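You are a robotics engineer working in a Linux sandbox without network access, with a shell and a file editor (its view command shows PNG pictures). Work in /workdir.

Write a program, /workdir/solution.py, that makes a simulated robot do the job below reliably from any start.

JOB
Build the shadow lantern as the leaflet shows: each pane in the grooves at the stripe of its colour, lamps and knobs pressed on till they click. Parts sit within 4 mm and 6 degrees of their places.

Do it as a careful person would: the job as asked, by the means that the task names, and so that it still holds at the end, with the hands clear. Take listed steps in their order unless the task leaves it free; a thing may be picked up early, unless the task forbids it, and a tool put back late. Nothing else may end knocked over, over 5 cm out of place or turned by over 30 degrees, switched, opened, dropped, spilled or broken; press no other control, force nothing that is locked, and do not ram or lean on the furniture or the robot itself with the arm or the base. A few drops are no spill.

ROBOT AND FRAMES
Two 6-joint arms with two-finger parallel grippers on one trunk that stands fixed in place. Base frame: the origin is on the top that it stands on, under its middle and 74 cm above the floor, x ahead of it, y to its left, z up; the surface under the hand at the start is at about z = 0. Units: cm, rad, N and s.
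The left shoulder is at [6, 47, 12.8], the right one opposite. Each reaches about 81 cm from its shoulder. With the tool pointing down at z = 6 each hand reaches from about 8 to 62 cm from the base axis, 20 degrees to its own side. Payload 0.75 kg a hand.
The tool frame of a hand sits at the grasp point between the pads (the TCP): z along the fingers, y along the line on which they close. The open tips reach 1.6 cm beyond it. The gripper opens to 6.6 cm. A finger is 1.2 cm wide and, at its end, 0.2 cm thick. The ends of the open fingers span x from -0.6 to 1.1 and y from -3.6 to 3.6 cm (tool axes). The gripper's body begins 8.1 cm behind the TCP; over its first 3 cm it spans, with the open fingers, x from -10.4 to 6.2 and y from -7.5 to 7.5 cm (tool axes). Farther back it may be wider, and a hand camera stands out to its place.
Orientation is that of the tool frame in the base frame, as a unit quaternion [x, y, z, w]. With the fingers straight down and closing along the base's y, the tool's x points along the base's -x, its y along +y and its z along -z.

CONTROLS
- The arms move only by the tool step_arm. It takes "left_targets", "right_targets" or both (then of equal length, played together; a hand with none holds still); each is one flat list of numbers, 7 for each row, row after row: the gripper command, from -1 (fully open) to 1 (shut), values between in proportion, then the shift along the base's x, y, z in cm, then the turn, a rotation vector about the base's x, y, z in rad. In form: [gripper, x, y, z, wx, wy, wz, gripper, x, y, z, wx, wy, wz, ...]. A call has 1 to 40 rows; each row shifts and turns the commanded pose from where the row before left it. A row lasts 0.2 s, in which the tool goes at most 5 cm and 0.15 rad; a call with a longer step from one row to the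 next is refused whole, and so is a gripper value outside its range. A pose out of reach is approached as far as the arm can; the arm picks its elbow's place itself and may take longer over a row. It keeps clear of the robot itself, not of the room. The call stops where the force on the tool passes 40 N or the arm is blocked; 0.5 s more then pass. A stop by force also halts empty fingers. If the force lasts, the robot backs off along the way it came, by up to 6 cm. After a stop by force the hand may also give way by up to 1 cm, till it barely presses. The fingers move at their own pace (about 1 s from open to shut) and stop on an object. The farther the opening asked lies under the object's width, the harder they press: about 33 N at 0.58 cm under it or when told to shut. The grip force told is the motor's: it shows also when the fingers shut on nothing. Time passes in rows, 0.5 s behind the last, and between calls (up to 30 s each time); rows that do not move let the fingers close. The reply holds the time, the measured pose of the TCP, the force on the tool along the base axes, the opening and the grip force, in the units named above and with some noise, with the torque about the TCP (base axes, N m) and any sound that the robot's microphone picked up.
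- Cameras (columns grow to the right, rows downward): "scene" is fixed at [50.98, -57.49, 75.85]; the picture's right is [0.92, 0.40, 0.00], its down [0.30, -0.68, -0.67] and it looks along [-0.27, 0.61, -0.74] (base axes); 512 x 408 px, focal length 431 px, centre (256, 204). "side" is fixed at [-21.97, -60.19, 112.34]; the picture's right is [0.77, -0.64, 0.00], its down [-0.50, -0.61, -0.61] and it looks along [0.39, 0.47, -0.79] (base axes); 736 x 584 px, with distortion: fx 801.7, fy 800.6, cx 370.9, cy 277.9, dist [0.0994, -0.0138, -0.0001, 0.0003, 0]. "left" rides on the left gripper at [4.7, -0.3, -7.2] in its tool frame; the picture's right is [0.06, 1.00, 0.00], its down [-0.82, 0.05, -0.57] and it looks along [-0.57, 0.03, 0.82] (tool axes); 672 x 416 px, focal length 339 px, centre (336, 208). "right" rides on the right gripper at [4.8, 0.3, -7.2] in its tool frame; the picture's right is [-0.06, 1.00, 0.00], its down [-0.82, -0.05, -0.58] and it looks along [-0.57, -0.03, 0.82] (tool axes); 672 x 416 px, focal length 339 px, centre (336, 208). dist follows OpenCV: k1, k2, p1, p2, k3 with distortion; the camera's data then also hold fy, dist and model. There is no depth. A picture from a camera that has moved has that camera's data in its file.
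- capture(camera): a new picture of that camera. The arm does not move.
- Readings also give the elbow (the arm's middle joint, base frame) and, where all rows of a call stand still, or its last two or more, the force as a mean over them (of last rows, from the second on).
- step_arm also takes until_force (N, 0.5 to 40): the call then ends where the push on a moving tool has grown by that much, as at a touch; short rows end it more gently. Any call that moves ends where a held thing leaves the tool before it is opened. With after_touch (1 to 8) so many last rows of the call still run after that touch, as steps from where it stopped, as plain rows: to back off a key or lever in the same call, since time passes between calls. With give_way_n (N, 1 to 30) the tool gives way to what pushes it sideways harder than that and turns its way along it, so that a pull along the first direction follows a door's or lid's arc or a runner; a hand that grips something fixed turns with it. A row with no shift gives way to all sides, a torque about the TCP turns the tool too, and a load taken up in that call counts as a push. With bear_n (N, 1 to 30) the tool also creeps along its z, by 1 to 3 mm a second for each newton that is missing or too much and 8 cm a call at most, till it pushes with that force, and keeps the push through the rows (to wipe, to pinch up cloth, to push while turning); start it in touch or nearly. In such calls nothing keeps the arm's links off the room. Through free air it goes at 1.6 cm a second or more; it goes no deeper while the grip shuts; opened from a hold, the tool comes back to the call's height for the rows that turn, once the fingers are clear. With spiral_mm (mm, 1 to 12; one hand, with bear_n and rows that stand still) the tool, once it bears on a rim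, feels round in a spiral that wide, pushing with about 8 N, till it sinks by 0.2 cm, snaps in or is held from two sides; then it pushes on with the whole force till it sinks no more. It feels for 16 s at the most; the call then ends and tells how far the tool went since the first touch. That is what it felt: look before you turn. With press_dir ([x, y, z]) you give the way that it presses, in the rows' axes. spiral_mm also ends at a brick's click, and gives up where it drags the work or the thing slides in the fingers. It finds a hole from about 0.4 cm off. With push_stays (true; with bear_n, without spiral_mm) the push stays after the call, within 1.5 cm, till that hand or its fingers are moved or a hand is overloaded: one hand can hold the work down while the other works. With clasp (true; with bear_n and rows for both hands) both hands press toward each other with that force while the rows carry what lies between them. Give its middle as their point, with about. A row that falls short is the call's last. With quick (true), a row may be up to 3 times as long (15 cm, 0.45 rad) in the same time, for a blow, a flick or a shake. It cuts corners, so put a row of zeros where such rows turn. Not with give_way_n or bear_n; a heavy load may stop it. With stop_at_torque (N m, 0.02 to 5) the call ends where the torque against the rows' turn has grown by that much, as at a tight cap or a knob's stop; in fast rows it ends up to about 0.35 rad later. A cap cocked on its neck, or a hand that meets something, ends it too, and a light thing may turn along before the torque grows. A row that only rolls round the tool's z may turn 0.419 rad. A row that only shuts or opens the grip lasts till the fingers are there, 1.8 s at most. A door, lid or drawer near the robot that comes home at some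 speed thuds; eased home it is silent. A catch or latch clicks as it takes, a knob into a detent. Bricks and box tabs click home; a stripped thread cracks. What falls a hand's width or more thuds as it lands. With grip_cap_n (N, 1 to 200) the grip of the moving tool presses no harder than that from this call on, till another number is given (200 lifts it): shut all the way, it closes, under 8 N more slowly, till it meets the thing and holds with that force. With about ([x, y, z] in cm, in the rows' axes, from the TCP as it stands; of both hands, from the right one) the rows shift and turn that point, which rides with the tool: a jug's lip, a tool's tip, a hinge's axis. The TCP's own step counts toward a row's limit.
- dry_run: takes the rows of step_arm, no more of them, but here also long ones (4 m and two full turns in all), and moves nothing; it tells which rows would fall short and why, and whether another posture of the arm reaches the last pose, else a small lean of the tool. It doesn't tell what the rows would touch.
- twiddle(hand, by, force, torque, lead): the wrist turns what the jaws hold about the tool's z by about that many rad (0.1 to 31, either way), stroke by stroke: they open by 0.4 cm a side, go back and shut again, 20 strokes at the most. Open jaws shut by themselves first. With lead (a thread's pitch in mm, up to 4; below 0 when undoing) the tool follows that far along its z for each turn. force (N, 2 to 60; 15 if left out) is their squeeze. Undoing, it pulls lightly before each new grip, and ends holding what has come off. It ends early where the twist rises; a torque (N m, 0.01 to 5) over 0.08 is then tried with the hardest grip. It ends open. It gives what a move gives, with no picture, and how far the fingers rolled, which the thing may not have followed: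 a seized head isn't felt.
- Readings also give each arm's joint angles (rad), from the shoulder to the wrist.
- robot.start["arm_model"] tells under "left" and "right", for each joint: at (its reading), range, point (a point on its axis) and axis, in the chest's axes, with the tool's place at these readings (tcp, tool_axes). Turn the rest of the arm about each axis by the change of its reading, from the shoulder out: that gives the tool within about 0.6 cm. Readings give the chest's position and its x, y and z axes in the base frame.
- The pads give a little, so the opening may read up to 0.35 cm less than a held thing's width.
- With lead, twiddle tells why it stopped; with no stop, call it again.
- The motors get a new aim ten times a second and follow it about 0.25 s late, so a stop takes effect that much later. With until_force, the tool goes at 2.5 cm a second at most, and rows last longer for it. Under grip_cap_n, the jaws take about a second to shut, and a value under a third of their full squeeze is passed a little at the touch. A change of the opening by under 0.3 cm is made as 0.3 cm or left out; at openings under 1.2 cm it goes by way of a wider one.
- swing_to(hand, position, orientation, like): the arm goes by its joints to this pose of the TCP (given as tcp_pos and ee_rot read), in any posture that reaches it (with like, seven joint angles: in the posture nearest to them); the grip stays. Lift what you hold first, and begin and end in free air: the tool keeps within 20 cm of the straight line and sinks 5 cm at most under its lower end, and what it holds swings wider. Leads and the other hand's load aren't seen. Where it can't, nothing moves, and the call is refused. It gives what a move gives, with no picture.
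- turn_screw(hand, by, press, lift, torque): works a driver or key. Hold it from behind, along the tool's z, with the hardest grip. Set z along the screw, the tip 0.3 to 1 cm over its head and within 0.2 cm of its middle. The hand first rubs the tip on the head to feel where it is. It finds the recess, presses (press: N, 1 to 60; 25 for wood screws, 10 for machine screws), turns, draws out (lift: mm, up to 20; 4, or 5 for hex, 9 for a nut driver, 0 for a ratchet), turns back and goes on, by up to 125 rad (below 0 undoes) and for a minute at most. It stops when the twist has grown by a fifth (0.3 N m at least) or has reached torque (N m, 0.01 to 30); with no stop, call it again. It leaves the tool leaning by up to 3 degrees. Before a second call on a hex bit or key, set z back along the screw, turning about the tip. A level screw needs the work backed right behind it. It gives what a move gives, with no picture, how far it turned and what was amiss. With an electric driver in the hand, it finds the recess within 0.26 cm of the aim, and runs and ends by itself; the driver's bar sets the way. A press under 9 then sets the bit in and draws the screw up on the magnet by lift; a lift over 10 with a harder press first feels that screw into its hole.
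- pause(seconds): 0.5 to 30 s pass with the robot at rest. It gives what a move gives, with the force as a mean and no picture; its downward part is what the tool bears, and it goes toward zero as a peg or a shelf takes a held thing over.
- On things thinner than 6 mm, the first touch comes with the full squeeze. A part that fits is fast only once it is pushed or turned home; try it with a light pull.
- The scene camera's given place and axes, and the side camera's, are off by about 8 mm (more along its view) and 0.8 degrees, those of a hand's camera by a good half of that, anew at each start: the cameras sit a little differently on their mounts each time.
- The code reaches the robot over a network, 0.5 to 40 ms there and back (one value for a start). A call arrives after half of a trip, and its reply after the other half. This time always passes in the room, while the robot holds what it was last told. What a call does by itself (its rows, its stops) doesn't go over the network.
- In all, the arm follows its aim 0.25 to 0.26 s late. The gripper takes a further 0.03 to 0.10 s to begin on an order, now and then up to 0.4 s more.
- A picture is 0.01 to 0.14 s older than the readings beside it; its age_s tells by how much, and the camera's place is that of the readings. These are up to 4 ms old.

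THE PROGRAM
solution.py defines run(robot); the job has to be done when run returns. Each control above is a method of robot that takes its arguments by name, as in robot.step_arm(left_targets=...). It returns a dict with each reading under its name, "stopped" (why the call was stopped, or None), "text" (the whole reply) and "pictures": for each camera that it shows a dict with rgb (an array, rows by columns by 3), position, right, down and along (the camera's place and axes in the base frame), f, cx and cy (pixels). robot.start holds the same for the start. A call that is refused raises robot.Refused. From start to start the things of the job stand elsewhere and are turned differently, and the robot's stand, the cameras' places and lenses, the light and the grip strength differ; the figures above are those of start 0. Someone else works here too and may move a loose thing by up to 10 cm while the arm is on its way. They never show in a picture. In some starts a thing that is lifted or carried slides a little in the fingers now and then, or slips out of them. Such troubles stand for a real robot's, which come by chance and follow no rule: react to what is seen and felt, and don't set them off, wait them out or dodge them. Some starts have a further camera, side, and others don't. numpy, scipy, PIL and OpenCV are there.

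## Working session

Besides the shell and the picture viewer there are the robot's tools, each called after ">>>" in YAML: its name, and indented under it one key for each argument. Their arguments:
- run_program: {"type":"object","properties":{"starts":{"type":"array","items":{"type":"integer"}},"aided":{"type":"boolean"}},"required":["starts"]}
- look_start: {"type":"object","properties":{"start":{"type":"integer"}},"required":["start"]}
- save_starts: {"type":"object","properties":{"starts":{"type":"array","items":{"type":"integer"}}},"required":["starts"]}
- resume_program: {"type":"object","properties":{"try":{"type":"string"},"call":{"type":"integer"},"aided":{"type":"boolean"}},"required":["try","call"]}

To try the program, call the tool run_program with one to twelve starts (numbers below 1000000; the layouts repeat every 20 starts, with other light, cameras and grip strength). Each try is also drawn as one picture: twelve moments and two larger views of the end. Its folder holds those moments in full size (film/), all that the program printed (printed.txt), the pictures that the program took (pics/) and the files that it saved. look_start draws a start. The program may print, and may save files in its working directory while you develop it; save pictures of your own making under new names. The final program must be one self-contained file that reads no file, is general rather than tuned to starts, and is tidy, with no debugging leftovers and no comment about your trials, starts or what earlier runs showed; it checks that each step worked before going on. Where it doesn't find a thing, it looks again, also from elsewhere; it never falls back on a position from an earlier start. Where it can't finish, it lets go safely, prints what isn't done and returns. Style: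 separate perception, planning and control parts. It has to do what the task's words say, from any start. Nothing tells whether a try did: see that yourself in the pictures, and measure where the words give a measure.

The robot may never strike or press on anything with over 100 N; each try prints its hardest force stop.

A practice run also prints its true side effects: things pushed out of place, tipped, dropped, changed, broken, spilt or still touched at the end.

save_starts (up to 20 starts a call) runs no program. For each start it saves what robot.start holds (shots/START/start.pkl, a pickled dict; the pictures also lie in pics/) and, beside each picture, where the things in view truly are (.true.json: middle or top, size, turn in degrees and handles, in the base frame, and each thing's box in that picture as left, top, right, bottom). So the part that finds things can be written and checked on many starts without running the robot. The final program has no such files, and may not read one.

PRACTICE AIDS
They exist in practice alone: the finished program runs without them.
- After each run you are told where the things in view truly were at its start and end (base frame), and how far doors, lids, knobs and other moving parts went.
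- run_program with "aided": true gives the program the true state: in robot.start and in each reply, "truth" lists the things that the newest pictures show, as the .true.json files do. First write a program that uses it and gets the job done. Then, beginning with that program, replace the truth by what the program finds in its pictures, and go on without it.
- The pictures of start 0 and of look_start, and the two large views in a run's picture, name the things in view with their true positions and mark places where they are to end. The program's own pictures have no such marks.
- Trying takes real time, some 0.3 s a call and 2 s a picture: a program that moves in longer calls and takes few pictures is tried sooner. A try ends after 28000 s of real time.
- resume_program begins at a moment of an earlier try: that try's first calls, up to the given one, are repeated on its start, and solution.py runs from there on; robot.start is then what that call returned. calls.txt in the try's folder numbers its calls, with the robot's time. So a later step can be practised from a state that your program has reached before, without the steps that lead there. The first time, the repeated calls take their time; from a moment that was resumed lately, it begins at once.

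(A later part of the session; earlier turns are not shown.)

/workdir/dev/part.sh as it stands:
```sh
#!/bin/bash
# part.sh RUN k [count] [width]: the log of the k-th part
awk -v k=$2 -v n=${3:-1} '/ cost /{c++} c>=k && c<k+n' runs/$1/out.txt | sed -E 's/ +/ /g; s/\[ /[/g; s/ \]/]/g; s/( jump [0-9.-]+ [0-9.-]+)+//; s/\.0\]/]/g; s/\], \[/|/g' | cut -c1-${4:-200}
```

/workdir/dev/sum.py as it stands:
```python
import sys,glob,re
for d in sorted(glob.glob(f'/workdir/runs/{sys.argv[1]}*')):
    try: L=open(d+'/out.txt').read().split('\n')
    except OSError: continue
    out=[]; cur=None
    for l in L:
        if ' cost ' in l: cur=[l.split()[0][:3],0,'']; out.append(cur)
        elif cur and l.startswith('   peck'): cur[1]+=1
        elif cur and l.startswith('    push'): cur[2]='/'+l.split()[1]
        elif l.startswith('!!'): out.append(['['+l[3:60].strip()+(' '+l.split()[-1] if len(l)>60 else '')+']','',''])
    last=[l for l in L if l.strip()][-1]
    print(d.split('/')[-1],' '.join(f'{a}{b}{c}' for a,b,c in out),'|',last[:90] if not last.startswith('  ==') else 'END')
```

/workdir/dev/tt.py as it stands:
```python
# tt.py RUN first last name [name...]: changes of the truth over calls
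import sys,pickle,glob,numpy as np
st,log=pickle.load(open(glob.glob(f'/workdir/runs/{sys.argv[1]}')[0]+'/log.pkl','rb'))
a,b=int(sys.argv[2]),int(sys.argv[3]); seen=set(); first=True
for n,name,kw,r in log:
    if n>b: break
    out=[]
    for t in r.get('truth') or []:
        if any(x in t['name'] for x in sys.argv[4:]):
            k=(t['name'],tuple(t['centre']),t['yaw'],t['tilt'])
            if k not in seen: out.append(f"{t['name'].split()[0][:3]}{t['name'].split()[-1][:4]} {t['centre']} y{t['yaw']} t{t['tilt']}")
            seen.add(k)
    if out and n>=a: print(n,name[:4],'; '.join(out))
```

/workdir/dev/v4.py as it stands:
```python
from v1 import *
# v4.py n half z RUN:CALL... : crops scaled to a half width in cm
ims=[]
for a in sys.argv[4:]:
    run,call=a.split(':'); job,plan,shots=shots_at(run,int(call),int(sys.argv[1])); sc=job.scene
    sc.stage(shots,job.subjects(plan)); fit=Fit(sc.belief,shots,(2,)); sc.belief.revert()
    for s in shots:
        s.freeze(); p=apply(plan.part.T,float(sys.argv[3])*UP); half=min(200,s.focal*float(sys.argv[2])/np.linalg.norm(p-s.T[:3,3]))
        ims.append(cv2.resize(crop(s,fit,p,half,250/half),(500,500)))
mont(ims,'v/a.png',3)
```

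>>> run_program:
  starts: [602,604,606,609,612,615]
  aided: true

```text
start 602: the program ran to its end; ended at 1565 s after 808 calls; force stops 0; side effects: none; picture: runs/033_start602/film.png
truly, at the start (base frame, cm): lantern base middle [25.2, -3.9, 1.9], turned -95.0 degrees; bamboo spindle middle [37.0, -34.5, 7.2], turned -90.0 degrees; picture drum middle [28.0, -34.5, 3.9], turned -90.0 degrees; vane wheel middle [19.0, -33.5, 1.7], turned -90.0 degrees; lantern post middle [39.5, 25.0, 8.2], turned -90.0 degrees; lantern post middle [39.5, 20.0, 8.2], turned -90.0 degrees; lantern post middle [39.5, 15.0, 8.2], turned -90.0 degrees; lantern post middle [39.5, 10.0, 8.2], turned -90.0 degrees; red lantern pane middle [24.9, -23.0, 6.1], turned -90.0 degrees; yellow lantern pane middle [29.9, -23.0, 6.1], turned -90.0 degrees; red lantern pane middle [34.9, -23.0, 6.1], turned -90.0 degrees; yellow lantern pane middle [39.9, -23.0, 6.1], turned -90.0 degrees; lantern top frame middle [24.5, 12.8, 1.6], turned -90.0 degrees; little lamp middle [18.0, -19.0, 1.8], turned -90.0 degrees; little lamp middle [18.0, -23.5, 1.8], turned -90.0 degrees; gold knob middle [18.5, 26.0, 1.7], turned -90.0 degrees
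truly, at the end (base frame, cm): lantern base middle [25.2, -3.9, 1.9], turned -95.0 degrees; bamboo spindle middle [25.2, -3.9, 7.1], turned -54.0 degrees; picture drum middle [25.2, -3.9, 8.5], turned -65.0 degrees; vane wheel middle [25.2, -3.9, 12.5], turned -5.0 degrees; lantern post middle [29.7, -9.2, 8.1], turned 175.0 degrees; lantern post middle [20.7, 1.4, 8.1], turned 175.0 degrees; lantern post middle [30.5, 0.5, 8.1], turned -95.0 degrees; lantern post middle [19.9, -8.4, 8.1], turned -95.0 degrees; red lantern pane middle [30.0, -4.3, 7.8], turned -95.0 degrees; yellow lantern pane middle [25.6, 1.0, 7.8], turned 175.0 degrees; red lantern pane middle [20.3, -3.6, 7.8], turned -95.0 degrees; yellow lantern pane middle [24.8, -8.8, 7.8], turned 175.0 degrees; lantern top frame middle [25.3, -3.9, 13.8], turned -5.0 degrees; little lamp middle [25.4, -2.2, 4.2], turned -44.0 degrees; little lamp middle [25.0, -5.7, 4.2], turned -45.0 degrees; gold knob middle [20.7, 1.4, 15.5], turned -118.0 degrees
time 2583.7531638145447

start 604: the program ran to its end; ended at 1937 s after 1013 calls; force stops 0; side effects: lan knob4 is still touched; picture: runs/033_start604/film.png
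truly, at the start (base frame, cm): lantern base middle [19.1, -6.3, 1.9], turned -92.0 degrees; bamboo spindle middle [37.0, -34.5, 7.2], turned -90.0 degrees; picture drum middle [28.0, -34.5, 3.9], turned -90.0 degrees; vane wheel middle [19.0, -33.5, 1.7], turned -90.0 degrees; lantern post middle [39.5, 25.0, 8.2], turned -90.0 degrees; lantern post middle [39.5, 20.0, 8.2], turned -90.0 degrees; lantern post middle [39.5, 15.0, 8.2], turned -90.0 degrees; lantern post middle [39.5, 10.0, 8.2], turned -90.0 degrees; red lantern pane middle [24.9, -23.0, 6.1], turned -90.0 degrees; yellow lantern pane middle [29.9, -23.0, 6.1], turned -90.0 degrees; red lantern pane middle [34.9, -23.0, 6.1], turned -90.0 degrees; yellow lantern pane middle [39.9, -23.0, 6.1], turned -90.0 degrees; lantern top frame middle [24.5, 12.8, 1.6], turned -90.0 degrees; little lamp middle [18.0, -19.0, 1.8], turned -90.0 degrees; little lamp middle [18.0, -23.5, 1.8], turned -90.0 degrees; gold knob middle [18.5, 26.0, 1.7], turned -90.0 degrees
truly, at the end (base frame, cm): lantern base middle [19.1, -6.4, 1.9], turned -92.0 degrees; bamboo spindle middle [19.2, -6.4, 7.1], turned -39.0 degrees; picture drum middle [19.2, -6.4, 8.5], turned -61.0 degrees; vane wheel middle [19.2, -6.4, 12.5], turned -101.0 degrees; lantern post middle [23.8, -11.4, 8.1], turned 178.0 degrees; lantern post middle [14.4, -1.3, 8.1], turned 178.0 degrees; lantern post middle [24.2, -1.7, 8.1], turned -92.0 degrees; lantern post middle [14.1, -11.1, 8.1], turned -92.0 degrees; red lantern pane middle [24.0, -6.5, 7.8], turned -92.0 degrees; yellow lantern pane middle [19.4, -1.5, 7.8], turned 178.0 degrees; red lantern pane middle [14.2, -6.2, 7.8], turned -92.0 degrees; yellow lantern pane middle [18.9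, -11.2, 7.8], turned 178.0 degrees; lantern top frame middle [19.2, -6.4, 13.8], turned -2.0 degrees; little lamp middle [19.2, -4.6, 4.2], turned -42.0 degrees; little lamp middle [19.1, -8.1, 4.2], turned -61.0 degrees; gold knob middle [18.2, 26.0, 1.7], turned -90.0 degrees
time 3406.7592389583588

start 606: the program ran to its end; ended at 1697 s after 918 calls; force stops 0; side effects: none; picture: runs/033_start606/film.png
truly, at the start (base frame, cm): lantern base middle [30.9, -5.6, 1.9], turned -178.0 degrees; bamboo spindle middle [42.0, -34.5, 7.2], turned -90.0 degrees; picture drum middle [33.0, -34.5, 3.9], turned -90.0 degrees; vane wheel middle [24.0, -33.5, 1.7], turned -90.0 degrees; lantern post middle [44.5, 25.0, 8.2], turned -90.0 degrees; lantern post middle [44.5, 20.0, 8.2], turned -90.0 degrees; lantern post middle [44.5, 15.0, 8.2], turned -90.0 degrees; lantern post middle [44.5, 10.0, 8.2], turned -90.0 degrees; red lantern pane middle [29.9, -23.0, 6.1], turned -90.0 degrees; yellow lantern pane middle [34.9, -23.0, 6.1], turned -90.0 degrees; red lantern pane middle [39.9, -23.0, 6.1], turned -90.0 degrees; yellow lantern pane middle [44.9, -23.0, 6.1], turned -90.0 degrees; lantern top frame middle [29.5, 12.8, 1.6], turned -90.0 degrees; little lamp middle [23.0, -19.0, 1.8], turned -90.0 degrees; little lamp middle [23.0, -23.5, 1.8], turned -90.0 degrees; gold knob middle [23.5, 26.0, 1.7], turned -90.0 degrees
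truly, at the end (base frame, cm): lantern base middle [30.9, -5.6, 1.9], turned -178.0 degrees; bamboo spindle middle [30.9, -5.6, 7.1], turned -43.0 degrees; picture drum middle [30.9, -5.6, 8.5], turned -48.0 degrees; vane wheel middle [30.9, -5.6, 12.5], turned -88.0 degrees; lantern post middle [36.0, -10.3, 8.1], turned -178.0 degrees; lantern post middle [25.6, -0.9, 8.1], turned -178.0 degrees; lantern post middle [35.7, -0.6, 8.1], turned -88.0 degrees; lantern post middle [26.2, -10.7, 8.1], turned -178.0 degrees; red lantern pane middle [30.8, -0.7, 7.8], turned -179.0 degrees; yellow lantern pane middle [35.8, -5.5, 7.8], turned -88.0 degrees; red lantern pane middle [40.5, -23.8, 6.9], turned -89.0 degrees; yellow lantern pane middle [45.6, -22.9, 6.1], turned -89.0 degrees; lantern top frame middle [29.4, 12.8, 1.6], turned -90.0 degrees; little lamp middle [29.2, -5.7, 4.2], turned -78.0 degrees; little lamp middle [32.7, -5.5, 4.2], turned -48.0 degrees; gold knob middle [23.3, 26.0, 1.7], turned -90.0 degrees
time 2881.778007030487

start 609: the program ran to its end; ended at 2004 s after 957 calls; force stops 0; side effects: none; picture: runs/033_start609/film.png
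truly, at the start (base frame, cm): lantern base middle [24.5, -5.0, 1.9], turned -8.0 degrees; bamboo spindle middle [42.0, -34.5, 7.2], turned -90.0 degrees; picture drum middle [33.0, -34.5, 3.9], turned -90.0 degrees; vane wheel middle [24.0, -33.5, 1.7], turned -90.0 degrees; lantern post middle [44.5, 25.0, 8.2], turned -90.0 degrees; lantern post middle [44.5, 20.0, 8.2], turned -90.0 degrees; lantern post middle [44.5, 15.0, 8.2], turned -90.0 degrees; lantern post middle [44.5, 10.0, 8.2], turned -90.0 degrees; red lantern pane middle [29.9, -23.0, 6.1], turned -90.0 degrees; yellow lantern pane middle [34.9, -23.0, 6.1], turned -90.0 degrees; red lantern pane middle [39.9, -23.0, 6.1], turned -90.0 degrees; yellow lantern pane middle [44.9, -23.0, 6.1], turned -90.0 degrees; lantern top frame middle [29.5, 12.8, 1.6], turned -90.0 degrees; little lamp middle [23.0, -19.0, 1.8], turned -90.0 degrees; little lamp middle [23.0, -23.5, 1.8], turned -90.0 degrees; gold knob middle [23.5, 26.0, 1.7], turned -90.0 degrees
truly, at the end (base frame, cm): lantern base middle [24.5, -5.0, 1.9], turned -8.0 degrees; bamboo spindle middle [24.5, -5.0, 7.1], turned -35.0 degrees; picture drum middle [24.5, -4.9, 8.5], turned -97.0 degrees; vane wheel middle [24.5, -5.0, 12.5], turned 3.0 degrees; lantern post middle [28.7, -10.5, 8.1], turned 172.0 degrees; lantern post middle [18.9, -9.2, 8.1], turned 172.0 degrees; lantern post middle [30.0, -0.8, 8.1], turned -98.0 degrees; lantern post middle [20.3, 0.6, 8.1], turned 172.0 degrees; red lantern pane middle [25.2, -0.1, 7.8], turned 172.0 degrees; yellow lantern pane middle [29.3, -5.7, 7.8], turned -98.0 degrees; red lantern pane middle [23.8, -9.8, 7.8], turned 172.0 degrees; yellow lantern pane middle [19.7, -4.3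, 7.8], turned -98.0 degrees; lantern top frame middle [24.5, -5.0, 13.8], turned -98.0 degrees; little lamp middle [26.2, -5.2, 4.2], turned -57.0 degrees; little lamp middle [22.8, -4.7, 4.2], turned -56.0 degrees; gold knob middle [30.0, -0.8, 15.5], turned -117.0 degrees
time 3183.0528700351715

start 612: the program ran to its end; ended at 1961 s after 957 calls; force stops 0; side effects: none; picture: runs/033_start612/film.png
truly, at the start (base frame, cm): lantern base middle [28.1, -4.3, 1.9], turned -102.0 degrees; bamboo spindle middle [37.0, -34.5, 7.2], turned -90.0 degrees; picture drum middle [28.0, -34.5, 3.9], turned -90.0 degrees; vane wheel middle [19.0, -33.5, 1.7], turned -90.0 degrees; lantern post middle [39.7, 25.1, 8.2], turned -90.0 degrees; lantern post middle [39.6, 20.1, 8.2], turned -90.0 degrees; lantern post middle [39.6, 15.1, 8.2], turned -90.0 degrees; lantern post middle [39.6, 10.1, 8.2], turned -90.0 degrees; red lantern pane middle [24.9, -23.0, 6.1], turned -90.0 degrees; yellow lantern pane middle [29.9, -23.0, 6.1], turned -90.0 degrees; red lantern pane middle [34.9, -23.0, 6.1], turned -90.0 degrees; yellow lantern pane middle [39.9, -23.0, 6.1], turned -90.0 degrees; lantern top frame middle [24.6, 13.0, 1.6], turned -90.0 degrees; little lamp middle [18.0, -19.0, 1.8], turned -90.0 degrees; little lamp middle [18.0, -23.5, 1.8], turned -90.0 degrees; gold knob middle [18.7, 26.2, 1.7], turned -90.0 degrees
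truly, at the end (base frame, cm): lantern base middle [28.1, -4.3, 1.9], turned -102.0 degrees; bamboo spindle middle [28.1, -4.3, 7.1], turned -48.0 degrees; picture drum middle [28.1, -4.3, 8.5], turned -46.0 degrees; vane wheel middle [28.1, -4.4, 12.5], turned -91.0 degrees; lantern post middle [31.9, -10.1, 8.1], turned 168.0 degrees; lantern post middle [22.3, -8.1, 8.1], turned 168.0 degrees; lantern post middle [24.3, 1.5, 8.1], turned 168.0 degrees; lantern post middle [33.9, -0.5, 8.1], turned -102.0 degrees; red lantern pane middle [32.9, -5.3, 7.8], turned -102.0 degrees; yellow lantern pane middle [27.1, -9.1, 7.8], turned 169.0 degrees; red lantern pane middle [23.3, -3.3, 7.8], turned -102.0 degrees; yellow lantern pane middle [29.2, 0.6, 7.8], turned -11.0 degrees; lantern top frame middle [28.1, -4.2, 13.8], turned -101.0 degrees; little lamp middle [27.7, -6.0, 4.2], turned -51.0 degrees; little lamp middle [28.5, -2.6, 4.2], turned -51.0 degrees; gold knob middle [27.1, -0.6, 3.2], turned 151.0 degrees
time 3102.653173685074

start 615: the program ran to its end; ended at 1910 s after 904 calls; force stops 0; side effects: none; picture: runs/033_start615/film.png
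truly, at the start (base frame, cm): lantern base middle [19.3, -4.7, 1.9], turned -96.0 degrees; bamboo spindle middle [37.0, -34.5, 7.2], turned -90.0 degrees; picture drum middle [28.0, -34.5, 3.9], turned -90.0 degrees; vane wheel middle [19.0, -33.5, 1.7], turned -90.0 degrees; lantern post middle [39.5, 25.0, 8.2], turned -90.0 degrees; lantern post middle [39.5, 20.0, 8.2], turned -90.0 degrees; lantern post middle [39.5, 15.0, 8.2], turned -90.0 degrees; lantern post middle [39.5, 10.0, 8.2], turned -90.0 degrees; red lantern pane middle [24.9, -23.0, 6.1], turned -90.0 degrees; yellow lantern pane middle [29.9, -23.0, 6.1], turned -90.0 degrees; red lantern pane middle [34.9, -23.0, 6.1], turned -90.0 degrees; yellow lantern pane middle [39.9, -23.0, 6.1], turned -90.0 degrees; lantern top frame middle [24.5, 12.8, 1.6], turned -90.0 degrees; little lamp middle [18.0, -19.0, 1.8], turned -90.0 degrees; little lamp middle [18.0, -23.5, 1.8], turned -90.0 degrees; gold knob middle [18.5, 26.0, 1.7], turned -90.0 degrees
truly, at the end (base frame, cm): lantern base middle [19.3, -4.8, 1.9], turned -96.0 degrees; bamboo spindle middle [19.3, -4.8, 7.1], turned -44.0 degrees; picture drum middle [19.4, -4.7, 8.5], turned -46.0 degrees; vane wheel middle [19.4, -4.7, 12.5], turned -86.0 degrees; lantern post middle [14.0, -9.1, 8.1], turned 174.0 degrees; lantern post middle [23.7, -10.1, 8.1], turned 174.0 degrees; lantern post middle [15.0, 0.6, 8.1], turned -96.0 degrees; lantern post middle [24.7, -0.4, 8.1], turned -96.0 degrees; red lantern pane middle [24.2, -5.3, 7.8], turned -96.0 degrees; yellow lantern pane middle [19.9, 0.1, 7.8], turned 174.0 degrees; red lantern pane middle [14.5, -4.3, 7.8], turned -96.0 degrees; yellow lantern pane middle [18.8, -9.6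, 7.8], turned 174.0 degrees; lantern top frame middle [19.3, -4.8, 13.8], turned -96.0 degrees; little lamp middle [19.5, -3.0, 4.2], turned -46.0 degrees; little lamp middle [19.1, -6.5, 4.2], turned -46.0 degrees; gold knob middle [23.7, -10.1, 15.5], turned -87.0 degrees
time 3069.36945605278
```

```bash
cd /workdir; dev/p dev/sum.py 033 | sed 's/ call / /g; s/the //g'
```

```text
033_start602 [FAULT lamp [-1.5 -4.6  0. ] 38] lam0 [lamp is not where it was 44] lam1/30 lam1/30 [FAULT spindle block [-3.1 -6.8  0. ] 123] spi0 [spindle is not where it was 131] spi1 [FAULT base [ 1.4 -3.6  0. ] 190] dru7 van1 pos2 pos1 pos2 pos1 [FAULT pane rack [2.3 3.2 0. ] 432] yel0 [yellow pane is not where it was 445] yel1 red1 red1 yel1 top2 kno1/20 kno1/20 kno1/30 [FAULT knob [-0.2  1.8  0. ] 775] kno1/15 |       text ['head pan, tilt: [-0.145, 1.075]']
033_start604 lam1/25 [FAULT lamp [2.8 0.6 0. ] 72] lam0 [fingers missed lamp 86] lam3/20 spi4 [FAULT drum [-3.5 -3.3  0. ] 178] dru0 [drum is not where it was 186] dru1 van1 pos17 [post does not find its seat 362] pos3 [FAULT post rack [-3.8 -2.2  0. ] 439] pos1 [FAULT base [2.  2.4 0. ] 475] pos1 yel1 red1 red1 yel1 top0 [left arm was stopped (stopped in row 10 (left hand): 700] top2 kno33 [knob does not find its seat 869] [knob does not find its seat 966] [a straight move is beyond left arm's reach 986] [a pose is beyond left arm's reach 996] [a straight move is beyond left arm's reach 1008] [a straight move is beyond left arm's reach 1009] | Setback: a straight move is beyond left arm's reach.
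033_start606 lam1/30 [FAULT lamp [-0.8 -2.7  0. ] 73] lam2/30 [FAULT spindle block [ 2.8 -7.6  0. ] 111] spi0 [spindle is not where it was 119] spi14 dru3 van1 pos17 [post does not find its seat 487] [FAULT base [ 8.7 -1.6  0. ] 521] pos1 [base is not where it was 531] pos1 pos1 red1 yel1 [FAULT pane rack [-4.4 -1.9  0. ] 733] yel10 [yellow pane is no longer seen in fingers 765] [yellow pane is no longer seen in fingers 795] [yellow pane is not seen over its seat 813] [yellow pane is no longer seen in fingers 841] [yellow pane is no longer seen in fingers 869] [yellow pane is no longer seen in fingers 897] | Not finished: yellow pane could not be seated. Still to be seated: yellow pane, red pa
033_start609 lam4/30 [FAULT lamp [-6.  4.  0.] 81] lam0 [lamp is not where it was 93] lam1/15 spi1 [FAULT drum [0.5 2.2 0. ] 176] dru1 van1 pos1 pos6 pos1 pos1 [FAULT pane rack [4.5 8.1 0. ] 412] red0 [red pane is not where it was 425] red1 [base is not where it was 468] [red pane does not sit right 517] [FAULT base [-5.3  1.   0. ] 533] yel1 [base is not where it was 542] yel1 red1 top1 kno8/25 kno1/25 kno1/25 [FAULT knob [-0.2  7.3  0. ] 867] kno0 [knob is not where it was 877] [no grasp of knob suits its seat 919] [left arm was stopped (None) 926] [left arm was stopped (None) 935] [left arm was stopped (None) 944] [left arm was stopped (None) 953] | Not finished: knob could not be seated. Still to be seated: knob.
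033_start612 [FAULT lamp [-4.8  8.5  0. ] 38] lam0 [lamp is not where it was 48] lam1/30 lam1/25 spi3 [FAULT drum [ 1.9 -0.9  0. ] 174] dru1 van1 pos5 [FAULT base [-1.5  0.3  0. ] 296] pos1 pos2 pos4 yel1 red1 [FAULT pane rack [4.6 1.2 0. ] 496] red0 [red pane is not where it was 508] red1 yel1 top1 kno1/25 kno2/30 kno1/15 [FAULT knob [-2.2  2.3  0. ] 775] kno0 [fingers missed knob 789] kno4 [knob is no longer seen in fingers 839] [left arm was stopped (stopped in row 5 (left hand): t 862] kno0 [fingers missed knob 888] kno0 [knob is not where it was 924] kno0 [knob is not where it was 953] | Not finished: knob could not be seated. Still to be seated: knob.
033_start615 [FAULT lamp [ 3.5 -0.1  0. ] 38] lam1/20 lam0 [lamp is not where it was 86] lam1/30 spi1 [FAULT drum [ 6.1 -7.   0. ] 179] dru0 [drum is not where it was 187] dru1 van1 [FAULT post rack [-2.  -2.5  0. ] 271] pos1 pos0 [post is not where it was 322] pos1 pos1 pos1 yel1 red1 red1 yel1 top1 [FAULT knob [-3.1  9.4  0. ] 700] kno1/20 kno0 [knob is not where it was 749] kno1/30 [FAULT base [ 5.5 -0.4  0. ] 809] kno1/15 [base is not where it was 818] kno1/20 | The lantern is built.
```

```bash
cd /workdir; grep -c "head pan" runs/033_*/out.txt; grep -v "head pan" runs/033_start602/out.txt | tail -2 | cut -c1-200; bash dev/part.sh 033_start604 2 3 200 | grep -v "sink\|peck\|push" | cut -c1-210
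```

```text
runs/033_start602/out.txt:593
runs/033_start604/out.txt:0
runs/033_start606/out.txt:0
runs/033_start609/out.txt:0
runs/033_start612/out.txt:0
runs/033_start615/out.txt:0
  == done call 804 clock 1553.3 true [([20.7, 1.4, 15.5], [14.2, 16.7], -118.0, 0)] mine [21.121  1.579 15.302] base [([25.2, -3.9, 1.9], -95.0)] [25.614 -3.71  -0.134] drag [ 2. 14. 10.  1.  4.  2.]
The lantern is built.
lamp right tilt 15 cost 0.9 [-1.76 0. 2.87]
 jump -0/10 spot right lamp [[0.02, 50]] [21.267 -22.776 1.762]
 jump 0/9 spot right lamp [[0.0, 32]] [21.267 -22.776 1.762]
 spot right lamp [[0.94, 34]] [20.944 -22.777 1.758]
 spot right lamp [[1.0, 29]] [20.939 -22.869 1.754]
 grasp error [-0.125 -0.176 0.096 0.003 0.003 0.006] gap 0.0 error [-0.118 -0.141 0.061 0.003 0.003 0.007]
Setback: the fingers missed the lamp.
!! the fingers missed the lamp call 86
 spot right base [[0.97, 563|0.93, 28]] [19.89 -6.254 1.995]
 jump! 23/9 spot right lamp [[0.96, 33]] [19.058 -23.44 1.736]
lamp right tilt 10 cost 0.8 [-1.76 0. 2.87]
 spot right lamp [[1.0, 46]] [18.994 -23.355 1.727]
 grasp error [-0.08 -0.023 -0.099 -0. -0.005 0.003] gap 1.29 error [0.008 0.058 -0.112 -0.002 -0.002 0.002]
 jump -1/26 spot left base [[0.9, 292|1.0, 19]] [19.898 -6.247 1.994]
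 look right [[0.84, 31|0.99, 275]] doubt 0.057 grip [0.087 -0.013 0.034 -0. 0.011 0.] off [-0.8 -2.3 18.3 -18.3 8.4 5.6]
 look right [[0.78, 30|0.99, 267]] doubt 0.045 grip [0.087 -0.014 0.033 0. 0.015 -0.] off [1.9 -1.6 10.9 -7. 0.2 -0.]
 look left [[0.91, 22|0.94, 443]] doubt 0.047 grip [0.138 -0.007 -0.07 0.001 0.006 -0.] off [0.6 -0.9 12.5 1.9 -1.7 -0.7]
 == over call 114 clock 294.2 true [([19.2, -8.3, 6.5|5.1, 7.9], -62.0, 1)] mine [19.846 -8.11 6.509] base [([19.1, -6.3, 1.9], -92.0)] [19.872 -6.261 0.007] drag [8. 6. 8. 15. 3. 14.]
 text ['heard: snap']
 spot left right lamp [[0.96, 745|0.9, 59|1.0, 63]] [19.811 -7.995 4.197]
 confirm [0.9 59.] [0.019 -0.007 -0.052 0. 0. -0.]
 == done call 140 clock 332.9 true [([19.1, -8.1, 4.2|2.8, 5.6], -61.0, 0)] mine [19.811 -7.995 4.197] base [([19.1, -6.3, 1.9], -92.0)] [19.876 -6.25 -0.] drag [4. 9. 7. 4. 2. 5.]
spindle right tilt 0 cost 0.0 [0. 0. 0.68]
 spot right spindle [[1.0, 26|0.95, 60]] [37.552 -34.453 7.119]
 grasp error [-0.064 0.038 -0.019 0.003 0.003 0.] gap 1.05 error [-0.096 0.059 -0.019 0.002 0.001 -0.001]
 jump -0/26 spot left base [[0.9, 281|1.0, 15|0.95, 19]] [19.78 -6.262 1.984]
 look right [[0.95, 87|0.99, 270]] doubt 0.052 grip [0.068 -0.012 0.076 -0.001 0.009 -0.] off [0.3 0.1 49.8 -7.1 1.9 4.8]
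 look right [[0.95, 87|1.0, 243]] doubt 0.032 grip [0.063 -0.013 0.083 -0.001 0.01 -0.] off [2.5 0.3 10.3 0.8 -3.6 -1.7]
 look left [[1.0, 68|0.95, 408]] doubt 0.044 grip [0.055 -0.015 0.095 -0.001 0.01 -0.] off [1.6 0.8 10.5 -0.4 -1.9 -3.]
 == over call 155 clock 364.8 true [([19.3, -6.3, 9.8|3.3, 16.3], -42.0, 1)] mine [19.836 -6.2 9.864] base [([19.1, -6.3, 1.9], -92.0)] [19.731 -6.281 -0.012] drag [3. 9. 8. 4. 2. 5.]
 look left right [[0.97, 145|0.96, 645]] doubt 0.039 grip [0.041 -0.015 0.09 0.006 0.054 -0.] off [0.3 -5.2 6.9 -47.1 8.6 2.7]
 spot left right spindle [[0.97, 712|0.94, 145|1.0, 17|0.88, 47]] [19.776 -6.302 7.109]
 confirm [0.94 145.] [0.005 -0.034 0.013 0.004 0.002 0.]
 == done call 178 clock 396.1 true [([19.2, -6.4, 7.1|0.6, 13.5], -39.0, 0)] mine [19.776 -6.302 7.109] base [([19.1, -6.3, 1.9], -92.0)] [19.728 -6.291 -0.009] drag [3. 12. 8. 3. 3. 3.]
!! FAULT drum [-3.5 -3.3 0.] call 178
```

```bash
cd /workdir; bash dev/part.sh 033_start604 8 1 200 | sed -E 's/ jump!? [0-9-]+\/[0-9]+//g; s/( hover \[[^]]*\])+( hover \[[^]]*\])/\2/' | head -70; dev/p dev/tt.py 033_start604 250 300 post base | cut -c1-150 | head -40
```

```text
post left tilt 25 cost 0.7 [-4.91 -4.91 0.69]
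 spot left post [[0.0, 0|1.0, 35|0.98, 147|0.99, 143|0.99, 126]] [39.798 25.439 8.157]
 grasp error [-0.086 0.106 -0.083 -0. -0.003 -0.003] gap 1.72 error [-0.142 0.007 -0.073 0.004 -0.006 0.002]
 spot right base [[0.91, 237|1.0, 5|0.89, 61|1.0, 7|0.0, 0|0.94, 89]] [19.597 -6.117 1.915]
 look left [[0.94, 147|0.0, 0]] doubt 0.607 grip [0.04 0.005 0.207 0. 0.007 0.001] off [-3.1 -1.2 16.2 9.3 -1.4 -8.]
 look left [[0.95, 146|0.0, 0]] doubt 0.608 grip [0.028 0.006 0.22 0. 0.01 0.001] off [0.2 1.4 3. 15.6 8.3 -4.3]
 no way right [1.289 -0.968 2.267 -0.067 1.338 0.089] [1.677 -0.006 2.443 -1.278 0.812 2.19]
 look right [[0.96, 212|0.9, 293]] doubt 0.107 grip [0.023 0.008 0.226 -0.001 0.011 -0.001] off [2.9 1.3 6.9 13.6 2.7 19.9]
 no way right [0.575 0.434 1.331 0.403 1.641 -2.08] [1.776 -0.073 2.454 -1.178 0.898 2.156]
 no way right [0.575 0.434 1.331 0.403 1.641 -2.08] [1.763 -0.054 1.979 -0.582 1.285 1.816]
 == over call 287 clock 614.6 true [([23.9, -11.3, 10.4|2.9, 17.9], 178.0, 1)] mine [24.689 -11.158 10.407] base [([19.1, -6.3, 1.9], -92.0)] [19.617 -6.097 -0.09] drag [1. 12. 9. 12. 3. 12.]
 peck 0 [0. 0.] hover [1.1 0.2 1.5]
 sink 0.22 [0.8 -0.1 1.7 -1.3 -1.2 2.5] F 2.1
 sink 0.37 [0.9 -0.9 1.6 -5.4 -1.4 3.5] F 4.9
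 peck 1 [-0. 0.] hover [0.3 -0.2 2.6]
 sink 0.22 [-1.8 -1.3 1.5 -6. 7.3 1.2] F 7.3
 look left right [[0.96, 354|0.89, 295]] doubt 0.085 grip [0.013 0.008 0.223 -0. 0.028 -0.002] off [-1.3 3.1 10.7 16.5 9.5 15.8]
 peck 2 [0.1 -0.6] hover [0.2 -0.3 0.5]
 sink 0.22 [0.3 -2.1 2.3 -8.2 -2.2 3.2] F 6.9
 peck 3 [0.5 0.7] hover [-0.8 0.5 -1.3]
 sink 0.22 [-0.6 -0.2 2.1 -4.7 3.1 3.9] F 2.1
 look left right [[0.95, 355|0.89, 293]] doubt 0.079 grip [0.003 0.008 0.237 0.001 0.044 -0.003] off [1.2 1. 13. 10. -0.7 10.5]
 peck 4 [-1. -0.2] hover [0. -0.3 1.]
 sink 0.22 [-0.6 -1.9 2. -7.1 -2.1 -0.6] F 5.4
 peck 5 [1. -0.6] hover [-0.7 -0.4 -1.3]
 sink 0.22 [0.7 -1.5 1.9 -7. -1.4 -3.6] F -0.1
 look left right [[0.95, 350|0.89, 295]] doubt 0.073 grip [-0.006 0.009 0.237 0.001 0.057 -0.004] off [1.1 1.7 10. 11.3 -1.4 6.1]
 peck 6 [-0.3 1.3] hover [-0.2 0.7 -0.8]
 sink 0.22 [-0.4 0. 2.3 -6.1 -1.4 1.8] F 3.2
 peck 7 [-0.7 -1.3] hover [0.9 0.2 -1.]
 sink 0.22 [0.1 -3.7 2.1 -9.5 -1. 0.3] F 5.8
 look left right [[0.94, 352|0.9, 294]] doubt 0.073 grip [-0.015 0.009 0.238 0.001 0.067 -0.005] off [1.6 -0.5 14.6 0.8 -6.5 7.6]
 peck 8 [1.5 0.5] hover [0.7 -0.9 0.7]
 sink 0.22 [1.2 -1.4 2.3 -7.8 0.9 -3.1] F 6.3
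 peck 9 [-1.6 0.6] hover [0.2 1.1 -1.3]
 sink 0.22 [-1.6 -1.8 2.3 -10.7 2.5 -1.7] F 6.8
 look left right [[0.95, 340|0.9, 299]] doubt 0.068 grip [-0.026 0.008 0.212 0.001 0.11 -0.008] off [-1.1 5.5 10.2 43.6 4.4 4.3]
 peck 10 [0.8 -1.6] hover [-0.3 0.6 -0.9]
 sink 0.22 [1. -2.4 2.6 -8.8 -3.5 2.4] F -0.6
 peck 11 [0.6 1.8] hover [-0.6 0.1 1.4]
 sink 0.22 [1.4 0. 2.7 -9.3 -4.1 -1.9] F 4.5
 look left right [[0.95, 343|0.9, 293]] doubt 0.076 grip [-0.02 0.008 0.199 0. 0.116 -0.007] off [1.1 0.1 9.8 4.6 -4.7 0.5]
 peck 12 [-1.7 -1.] hover [0.1 -0.1 0.4]
 sink 0.22 [-1.9 -5.8 2.6 -17.9 0.5 1.9] F 4.0
 peck 13 [2. -0.4] hover [-0.1 0.7 -1.2]
 sink 0.22 [1.9 -2. 2.4 -6.2 1.8 3.9] F 8.2
 look left right [[0.95, 341|0.89, 295]] doubt 0.069 grip [-0.037 0.008 0.193 0.004 0.16 -0.01] off [1.3 3.8 9.4 37.5 4. 5.2]
 peck 14 [-1.2 1.8] hover [-1.2 -0.2 0.2]
 sink 0.22 [-2. -0.3 2.6 -6.2 -0.9 1.9] F 5.7
 peck 15 [-0.3 -2.2] hover [-0.7 -0.3 -0.2]
 sink 0.22 [-0.2 -3.8 2.5 -9. -0.9 7.9] F 5.3
Setback: the post does not find its seat.
!! the post does not find its seat call 362
 spot right base [[1.0, 424|0.88, 8|0.99, 122|0.0, 0|0.0, 0|0.97, 154]] [19.761 -6.184 1.934]
 look left [[0.95, 119]] doubt 0.531 grip [-0.111 0.014 0.283 0.003 0.203 -0.009] off [-110.6 311.6 116.2 125.1 13.7 307.4]
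 spot right base [[0.91, 238|0.0, 0|0.92, 61|0.86, 7|0.0, 0|0.9, 90]] [19.778 -6.129 1.935]
 look left [[0.94, 120|0.0, 0]] doubt 0.611 grip [-0.094 0.014 0.262 0.003 0.201 -0.009] off [0.9 2.6 2.5 27. 12.3 7.8]
 look left [[0.91, 121|0.0, 0]] doubt 0.610 grip [-0.09 0.014 0.255 0.003 0.201 -0.009] off [-1.5 0.4 13.7 -3.5 -6.5 -7.8]
 look right [[0.96, 239|0.96, 306]] doubt 0.057 grip [-0.066 0.011 0.222 0.003 0.189 -0.007] off [-3.6 -0.3 12.9 -19.1 -3.6 -16.]
 look right [[0.95, 227|0.95, 309]] doubt 0.028 grip [-0.061 0.011 0.214 0.003 0.187 -0.008] off [-4.2 -0.4 13.8 -24.1 1.5 -11.9]
 == over call 381 clock 771.0 true [([23.4, -11.2, 11.1|3.6, 18.6], 176.0, 1)] mine [24.132 -11.212 11.132] base [([19.1, -6.4, 1.9], -92.0)] [19.792 -6.214 -0.033] drag [1. 14. 8. 3. 3. 4.]
 peck 0 [0. 0.] hover [-0.2 -0.1 -0.4]
 sink 0.22 [-0.2 0.8 -3.5 -0.2 -2.2 -6.1] F -1.3
 sink 0.65 [-0.8 1.3 -6.4 2.7 3.1 -1.1] F 0.9
 sink 1.02 [-0.3 1. -10.1 1. -0.6 -1.8] F 0.3
 sink 1.62 [-0.2 0.7 -15.7 -1.4 -2.9 -1.8] F -0.3
 sink 1.96 [-0.4 0.5 -16.8 -0.7 -1. -2.4] F 1.2
 sink 2.11 [-0.3 -1.7 -16.9 -9.2 0.9 3.8] F 4.8
 spot left right post [[0.95, 289|1.0, 9|0.94, 81|0.0, 0|0.0, 0|0.97, 331|0.96, 78]] [24.556 -11.377 8.077]
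 confirm [0.97 331.] [0.011 0.03 0.026 -0.001 0.001 0.005]
280 step lanpost [39.4, 25.0, 10.9] y-90.0 t0; lanpost [39.4, 20.0, 8.2] y-90.0 t0; lanpost [39.4, 15.0, 8.2] y-90.0 t0; lanpost [39.4, 10.0, 8.2] y-9
282 step lanpost [23.5, -11.5, 11.5] y178.0 t1
284 step lanpost [23.9, -11.3, 10.2] y178.0 t1
286 step lanpost [23.9, -11.3, 10.4] y178.0 t1
288 step lanpost [23.5, -11.2, 9.9] y177.0 t0
289 step lanpost [24.1, -11.1, 10.0] y177.0 t1
290 step lanpost [23.5, -11.2, 10.0] y177.0 t0
291 step lanpost [23.7, -11.3, 10.2] y177.0 t0
292 step lanpost [23.7, -11.3, 9.9] y177.0 t0
294 step lanpost [23.7, -11.2, 10.1] y177.0 t0
295 step lanpost [23.7, -11.3, 10.3] y178.0 t0
296 step lanpost [23.5, -11.3, 9.9] y177.0 t1
297 step lanpost [23.5, -11.1, 10.7] y178.0 t1
300 step lanpost [23.4, -11.4, 9.9] y177.0 t1
```

```bash
cd /workdir; cat > dev/brief.sh <<'EOF'
#!/bin/bash
# brief.sh RUN k [count] [width]: the log of the k-th part, pecks folded to a line each
bash dev/part.sh $1 $2 ${3:-1} 400 | sed -E 's/ jump [0-9-]+\/[0-9]+//g; s/( hover \[[^]]*\])+//; s/ drag .*//; s/\|0.0, 0/|-/g; s/, /,/g; /^Setback/d; /head pan/d' | awk '/^ peck/{if(p)print p s; p=$0; s=""; next} /^ sink/{s=$0; next} {if(p){print p s; p=""; s=""} print}' | cut -c1-${4:-190}
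EOF
bash dev/brief.sh 033_start604 17 2 | awk 'NR<=62'
```

```text
top frame left tilt 0 cost 1.4 [0. 0. 13.47]
 spot left top frame [[0.99,207]] [28.822 15.204 1.168]
 grasp error [-0.017 0.042 -0.059 0.004 0.003 0.002] gap 2.07 error [-0.089 0.054 -0.06 0.003 -0.001 -0.001]
 spot right base [[1.0,117|0.88,17|1.0,29|0.6,5|0.84,85|-|0.75,55|-|-|0.94,97|0.63,22|0.48,46|0.84,106|0.83,6]] [19.45 -6.082 1.928]
 look left [[0.96,115|-|-|-|-|0.29,38]] doubt 0.636 grip [0.057 -0.007 0.051 0.002 0.008 0.] off [-2.1 -1.1 17.7 1.1 10.4 -0.6]
 look left [[0.96,118|-|-|-|-|0.3,8]] doubt 0.638 grip [0.053 -0.007 0.054 0.003 0.008 0.] off [1.1 0.3 2.3 13.1 -4. -0.3]
 jump! 62/20 look right [[0.9,221|-|0.76,61|1.0,11|-|0.87,62]] doubt 0.052 grip [-0.356 -0.004 -0.383 0.002 -0.008 -0.001] off [21.4 7.8 10. 18. -29.3 35.4]
 look right [[0.95,239|-|-|0.84,35|0.72,62|0.83,89]] doubt 0.038 grip [-0.358 -0.004 -0.379 0.002 -0.008 -0.001] off [21.2 8.9 10.9 19.2 -30. 39.7]
 == over call 749 clock 1461.9 true [([21.2,-5.4,16.9|16.3,17.6],0.0,2)] mine [21.42 -5.499 16.899] base [([19.1,-6.4,1.9],-92.0)] [19.232 -6.369 -0.084]
 peck 0 [0. 0.] sink 0.74 [0.6 -0.1 -6.7 -0. -0.9 1.7] F 0.5
 look left right [[0.91,364]] doubt 0.058 grip [0.046 -0.007 0.037 -0. 0.006 0.] off [1. -0. -7.4 2.2 -2.1 4.2]
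 peck 1 [-0. 0.] sink 0.44 [0.3 0.1 -5.8 0.5 0.7 1.] F -0.7
 look left right [[0.91,366]] doubt 0.059 grip [0.046 -0.007 0.038 0. 0.007 -0.] off [0.3 0.3 -5.9 1.3 -1.1 3.1]
 spot left right top frame [[0.0,0|0.95,40|0.87,31|-|0.73,47|0.64,14|0.76,251|-|-|-|1.0,20|0.85,13|0.91,41|0.43,103|0.84,411]] [19.26 -6.344 13.702]
 confirm [0.84 411.] [-0.051 0.022 -0.012 -0.002 0.001 0.002]
 == done call 774 clock 1495.1 true [([19.2,-6.3,13.8|13.4,14.2],-2.0,0)] mine [19.26 -6.344 13.702] base [([19.1,-6.4,1.9],-92.0)] [19.174 -6.307 -0.147]
knob left tilt 25 cost 2.8 [-4.91 -4.91 14.22]
 spot left knob [[0.89,53]] [24.609 21.643 1.612]
 grasp error [0.119 -0.058 0.029 0.001 0.004 -0.004] gap 1.52 error [0.034 -0.024 -0.015 0. -0.002 -0.001]
 spot right base [[0.98,116|0.5,6|0.71,7|-|1.0,63|-|0.66,31|-|-|1.0,80|1.0,6|0.31,16|0.87,85|-|0.8,135]] [19.273 -6.278 1.856]
 look left [[0.95,30|-|0.76,15]] doubt 0.229 grip [-0.268 0.002 0.199 0.001 -0.005 -0.] off [-8.1 -4.5 16.8 -2.4 16.1 -16.5]
 look left [[0.99,30|-|-]] doubt 0.235 grip [-0.285 0.007 0.231 0.001 -0.006 -0.] off [-0.3 -0.6 -1.5 14.6 6.6 -0.3]
 look right [[0.72,22|0.83,67|0.77,83]] doubt 0.092 grip [-0.286 0.007 0.233 0.001 -0.005 -0.001] off [-1. -0.9 0.1 14.8 2.2 -6.8]
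 look right [[0.8,24|1.0,11|0.87,89]] doubt 0.062 grip [-0.288 0.007 0.235 0.001 -0.005 -0.001] off [-0.9 -0.8 2.4 11.4 1.6 -6.1]
 look right [[0.69,31|0.65,17|0.75,113]] doubt 0.061 grip [-0.287 0.007 0.233 0.001 -0.005 -0.] off [-1. -1.1 3.6 10.9 -1.3 -9.]
 == over call 794 clock 1548.6 true [([18.2,26.0,1.7|0.4,2.9],-90.0,0)] mine [24.152 -11.539 16.897] base [([19.1,-6.4,1.9],-92.0)] [19.363 -6.249 -0.131]
 peck 0 [0. 0.] sink 0.22 [0.9 -2. 5.8 -19.5 -3.9 0.7] F 5.2
 peck 1 [-0. 0.] sink 0.22 [1. -1. 5.7 -18.4 -4.9 0.4] F 2.3
 peck 2 [0.1 -0.6] sink 0.22 [0.8 -3.2 5.6 -26.2 -5.7 -0.4] F 7.9
 jump! 21/15 look left right [[0.72,61|1.0,16|0.73,125]] doubt 0.093 grip [-0.293 0.009 0.24 0.002 -0.01 -0.001] off [3.3 2.8 9.3 -9. 7.2 -5.1]
 peck 3 [0.5 0.7] sink 0.22 [0.9 -1.8 6.3 -23.9 -1.8 0.5] F 6.7
 peck 4 [-1. -0.2] sink 0.22 [0.1 -2.5 6.2 -20.2 -4.8 -0.2] F 5.1
 peck 5 [1. -0.6] sink 0.22 [1.5 -2.6 6.2 -20.4 -2.3 1.3] F 6.0
 look left right [[0.71,63|1.0,16|0.76,122]] doubt 0.089 grip [-0.286 0.009 0.23 0.003 -0.015 -0.001] off [0.6 1.8 6.3 -0.2 4.8 3.2]
 peck 6 [-0.3 1.3] sink 0.22 [0.8 -1.8 6.5 -26.7 -6.3 0.4] F 4.9
 peck 7 [-0.7 -1.3] sink 0.22 [1.2 -3.9 6.4 -23.7 -10.3 4.6] F 4.2
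 peck 8 [1.5 0.5] sink 0.22 [2.2 -0.5 6. -21.2 -2.2 2.4] F 5.3
 look left right [[0.75,63|1.0,16|0.78,122]] doubt 0.092 grip [-0.315 0.005 0.244 0.004 -0.017 -0.002] off [1.4 1.1 5.9 -2.5 5.6 3.6]
 peck 9 [-1.6 0.6] sink 0.22 [-0.6 -1.3 6.2 -19.1 -6.9 2.1] F 5.9
 peck 10 [0.8 -1.6] sink 0.22 [1.3 -4.2 5.8 -23.8 -3.7 -0.] F 7.6
 peck 11 [0.6 1.8] sink 0.22 [1.5 -0.6 5.9 -19.4 -2.8 1.2] F 5.9
 look left right [[0.74,58|1.0,16|0.9,128]] doubt 0.083 grip [-0.333 0.002 0.223 0.006 -0.018 -0.003] off [3.2 -0.5 5.6 4.2 -0.3 3.8]
 peck 12 [-1.7 -1.] sink 0.22 [0.1 -3.9 5.6 -23.9 -8.5 -0.4] F 7.6
 peck 13 [2. -0.4] sink 0.22 [2.3 -2.2 5.2 -18.6 -6.5 2.5] F 3.6
 peck 14 [-1.2 1.8] sink 0.22 [-0.2 -1. 4.9 -22.5 -4.9 0.8] F 5.9
 look left right [[0.61,62|1.0,16|0.91,125]] doubt 0.082 grip [-0.369 0.003 0.177 0.006 -0.014 -0.003] off [0.2 0.4 5.1 6.9 5.8 -1.8]
 peck 15 [-0.3 -2.2] sink 0.22 [0.8 -4.2 4.9 -14.3 -5.5 2.4] F 5.0
!! the knob does not find its seat call 869
 spot right base [[1.0,168|-|0.94,17|0.88,11|1.0,102|0.86,7|0.79,65|-|-|0.93,46|1.0,12|0.91,11|0.8,103|-|0.76,222]] [19.164 -6.407 1.844]
 look left [[0.77,28]] doubt 0.640 grip [-0.769 0.015 0.45 0.006 -0.025 -0.003] off [-105.5 295.1 62.4 -15.4 4.2 -89.1]
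 spot right base [[0.99,113|1.0,4|0.57,7|-|0.98,62|-|0.69,30|-|-|1.0,78|0.83,6|0.24,17|0.74,100|-|0.76,132]] [19.167 -6.304 1.856]
 look left [[0.59,29|-|0.5,14]] doubt 0.556 grip [-0.792 0.023 0.519 0.006 -0.048 -0.003] off [2. 0.5 16.1 -19.2 -8.7 -3.4]
 look left [[0.71,29|-|0.68,19]] doubt 0.224 grip [-0.8 0.026 0.537 0.006 -0.057 -0.003] off [-7. -1.8 9.3 -12.5 18.5 -6.8]
 look right [[0.44,36|-|0.83,79]] doubt 0.222 grip [-0.8 0.026 0.537 0.006 -0.057 -0.003] off [-7. -1.9 8.8 -11.5 19.6 -7.1]
 look right [[0.67,35|-|0.81,69]] doubt 0.064 grip [-0.803 0.026 0.541 0.006 -0.053 -0.003] off [-6.9 -2.1 8.6 -8.7 21.9 -8.]
 jump! 10/9 look right [[0.41,38|1.0,4|0.93,92]] doubt 0.361 grip [-0.796 0.025 0.53 0.006 -0.056 -0.003] off [-6.8 -2.1 7.8 -5.8 23.4 -10.8]
 == over call 889 clock 1707.2 true [([18.2,26.0,1.7|0.4,2.9],-90.0,0)] mine [23.184 -12.082 17.366] base [([19.1,-6.4,1.9],-92.0)] [19.324 -6.24 -0.131]
 peck 0 [0. 0.] sink 0.37 [0.7 -0.8 1.3 -8.3 -3.5 -1.8] F 2.8
 peck 1 [-0. 0.] sink 0.22 [1. -1.6 1.8 -7.3 -3.3 -1.5] F 5.0
 peck 2 [0.1 -0.6] sink 0.22 [1.2 -1.7 1.8 -3.4 -2. -1.] F 6.1
 look left right [[0.57,65|1.0,4|0.85,105]] doubt 0.077 grip [-0.933 0.015 0.757 0.007 -0.051 -0.003] off [0.1 -2.1 6.3 10.9 3. -0.2]
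 peck 3 [0.5 0.7] sink 0.37 [0.5 -0.1 -0.7 -4.6 -2.4 5.2] F 3.8
```

```bash
cd /workdir; bash dev/brief.sh 033_start604 16 1 260; dev/p dev/tt.py 033_start604 680 750 frame | cut -c1-120; dev/p dev/v4.py 5 3 0.5 033_start604:794
```

```text
top frame left tilt 0 cost 1.9 [0. 0. 13.47]
 spot left top frame [[0.97,203]] [24.775 13.194 1.601]
 grasp error [-0.051 -0.01 -0.115 -0. -0.002 0.001] gap 2.07 error [-0.054 0.004 -0.124 -0.002 -0.002 0.002]
 spot right base [[0.99,114|0.93,15|0.89,27|0.5,6|0.89,84|1.0,4|0.79,55|-|-|0.96,95|0.86,21|0.47,43|0.73,120|0.57,7]] [19.609 -5.999 1.943]
 text ['stopped in row 10 (left hand): the held thing left the tool; the commanded pose is now the measured one']
!! the left arm was stopped (stopped in row 10 (left hand): the held thing left the tool; the commanded pose is now the measured one) call 700
 spot right base [[1.0,169|0.34,13|0.67,50|0.91,33|0.92,132|1.0,7|0.81,120|-|-|0.98,45|0.93,45|0.85,40|0.95,132|0.83,23]] [19.578 -6.012 1.939]
 spot left top frame [[0.05,257]] [22.498 17.298 0.59]
 spot left top frame [[0.07,295]] [22.498 17.298 0.59]
 spot left top frame [[0.14,205]] [22.498 17.298 0.59]
 spot left top frame [[0.22,223]] [22.498 17.298 0.59]
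 top frame [22.6 10.2] 0.19 0.28 1231
 top frame [27.6 13.8] 0.18 0.92 1189
697 step lanfram [24.3, 12.8, 1.6] y-90.0 t0
698 step lanfram [24.3, 12.7, 4.0] y-90.0 t0
700 step lanfram [29.8, 16.1, 1.9] y-53.0 t8
701 step lanfram [29.8, 16.2, 1.9] y-53.0 t7
739 step lanfram [29.9, 16.2, 1.9] y-53.0 t7
740 step lanfram [29.7, 16.3, 3.9] y-53.0 t7
742 step lanfram [20.9, -5.6, 18.2] y0.0 t1
744 step lanfram [21.3, -5.4, 16.7] y0.0 t2
746 step lanfram [21.2, -5.4, 16.8] y0.0 t2
748 step lanfram [21.2, -5.4, 16.9] y0.0 t2
750 step lanfram [19.1, -6.3, 16.4] y-2.0 t0Traceback (most recent call last):
  File "/workdir/dev/v4.py", line 5, in <module>
    run,call=a.split(':'); job,plan,shots=shots_at(run,int(call),int(sys.argv[1])); sc=job.scene
                                          ~~~~~~~~^^^^^^^^^^^^^^^^^^^^^^^^^^^^^^^^
  File "/workdir/dev/v1.py", line 4, in shots_at
    r=Replay(run); job,plan=load_state(f'runs/{run}/s{call}.pkl',r); sc=job.scene; first=int(re.search(r'call (\d+)',open(f'runs/{run}/out.txt').read()).group(1))
                            ~~~~~~~~~~^^^^^^^^^^^^^^^^^^^^^^^^^^^^^
  File "harness", line 31, in load_state
  File "harness", line 30, in persistent_load
KeyError: 'Faulty'
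```

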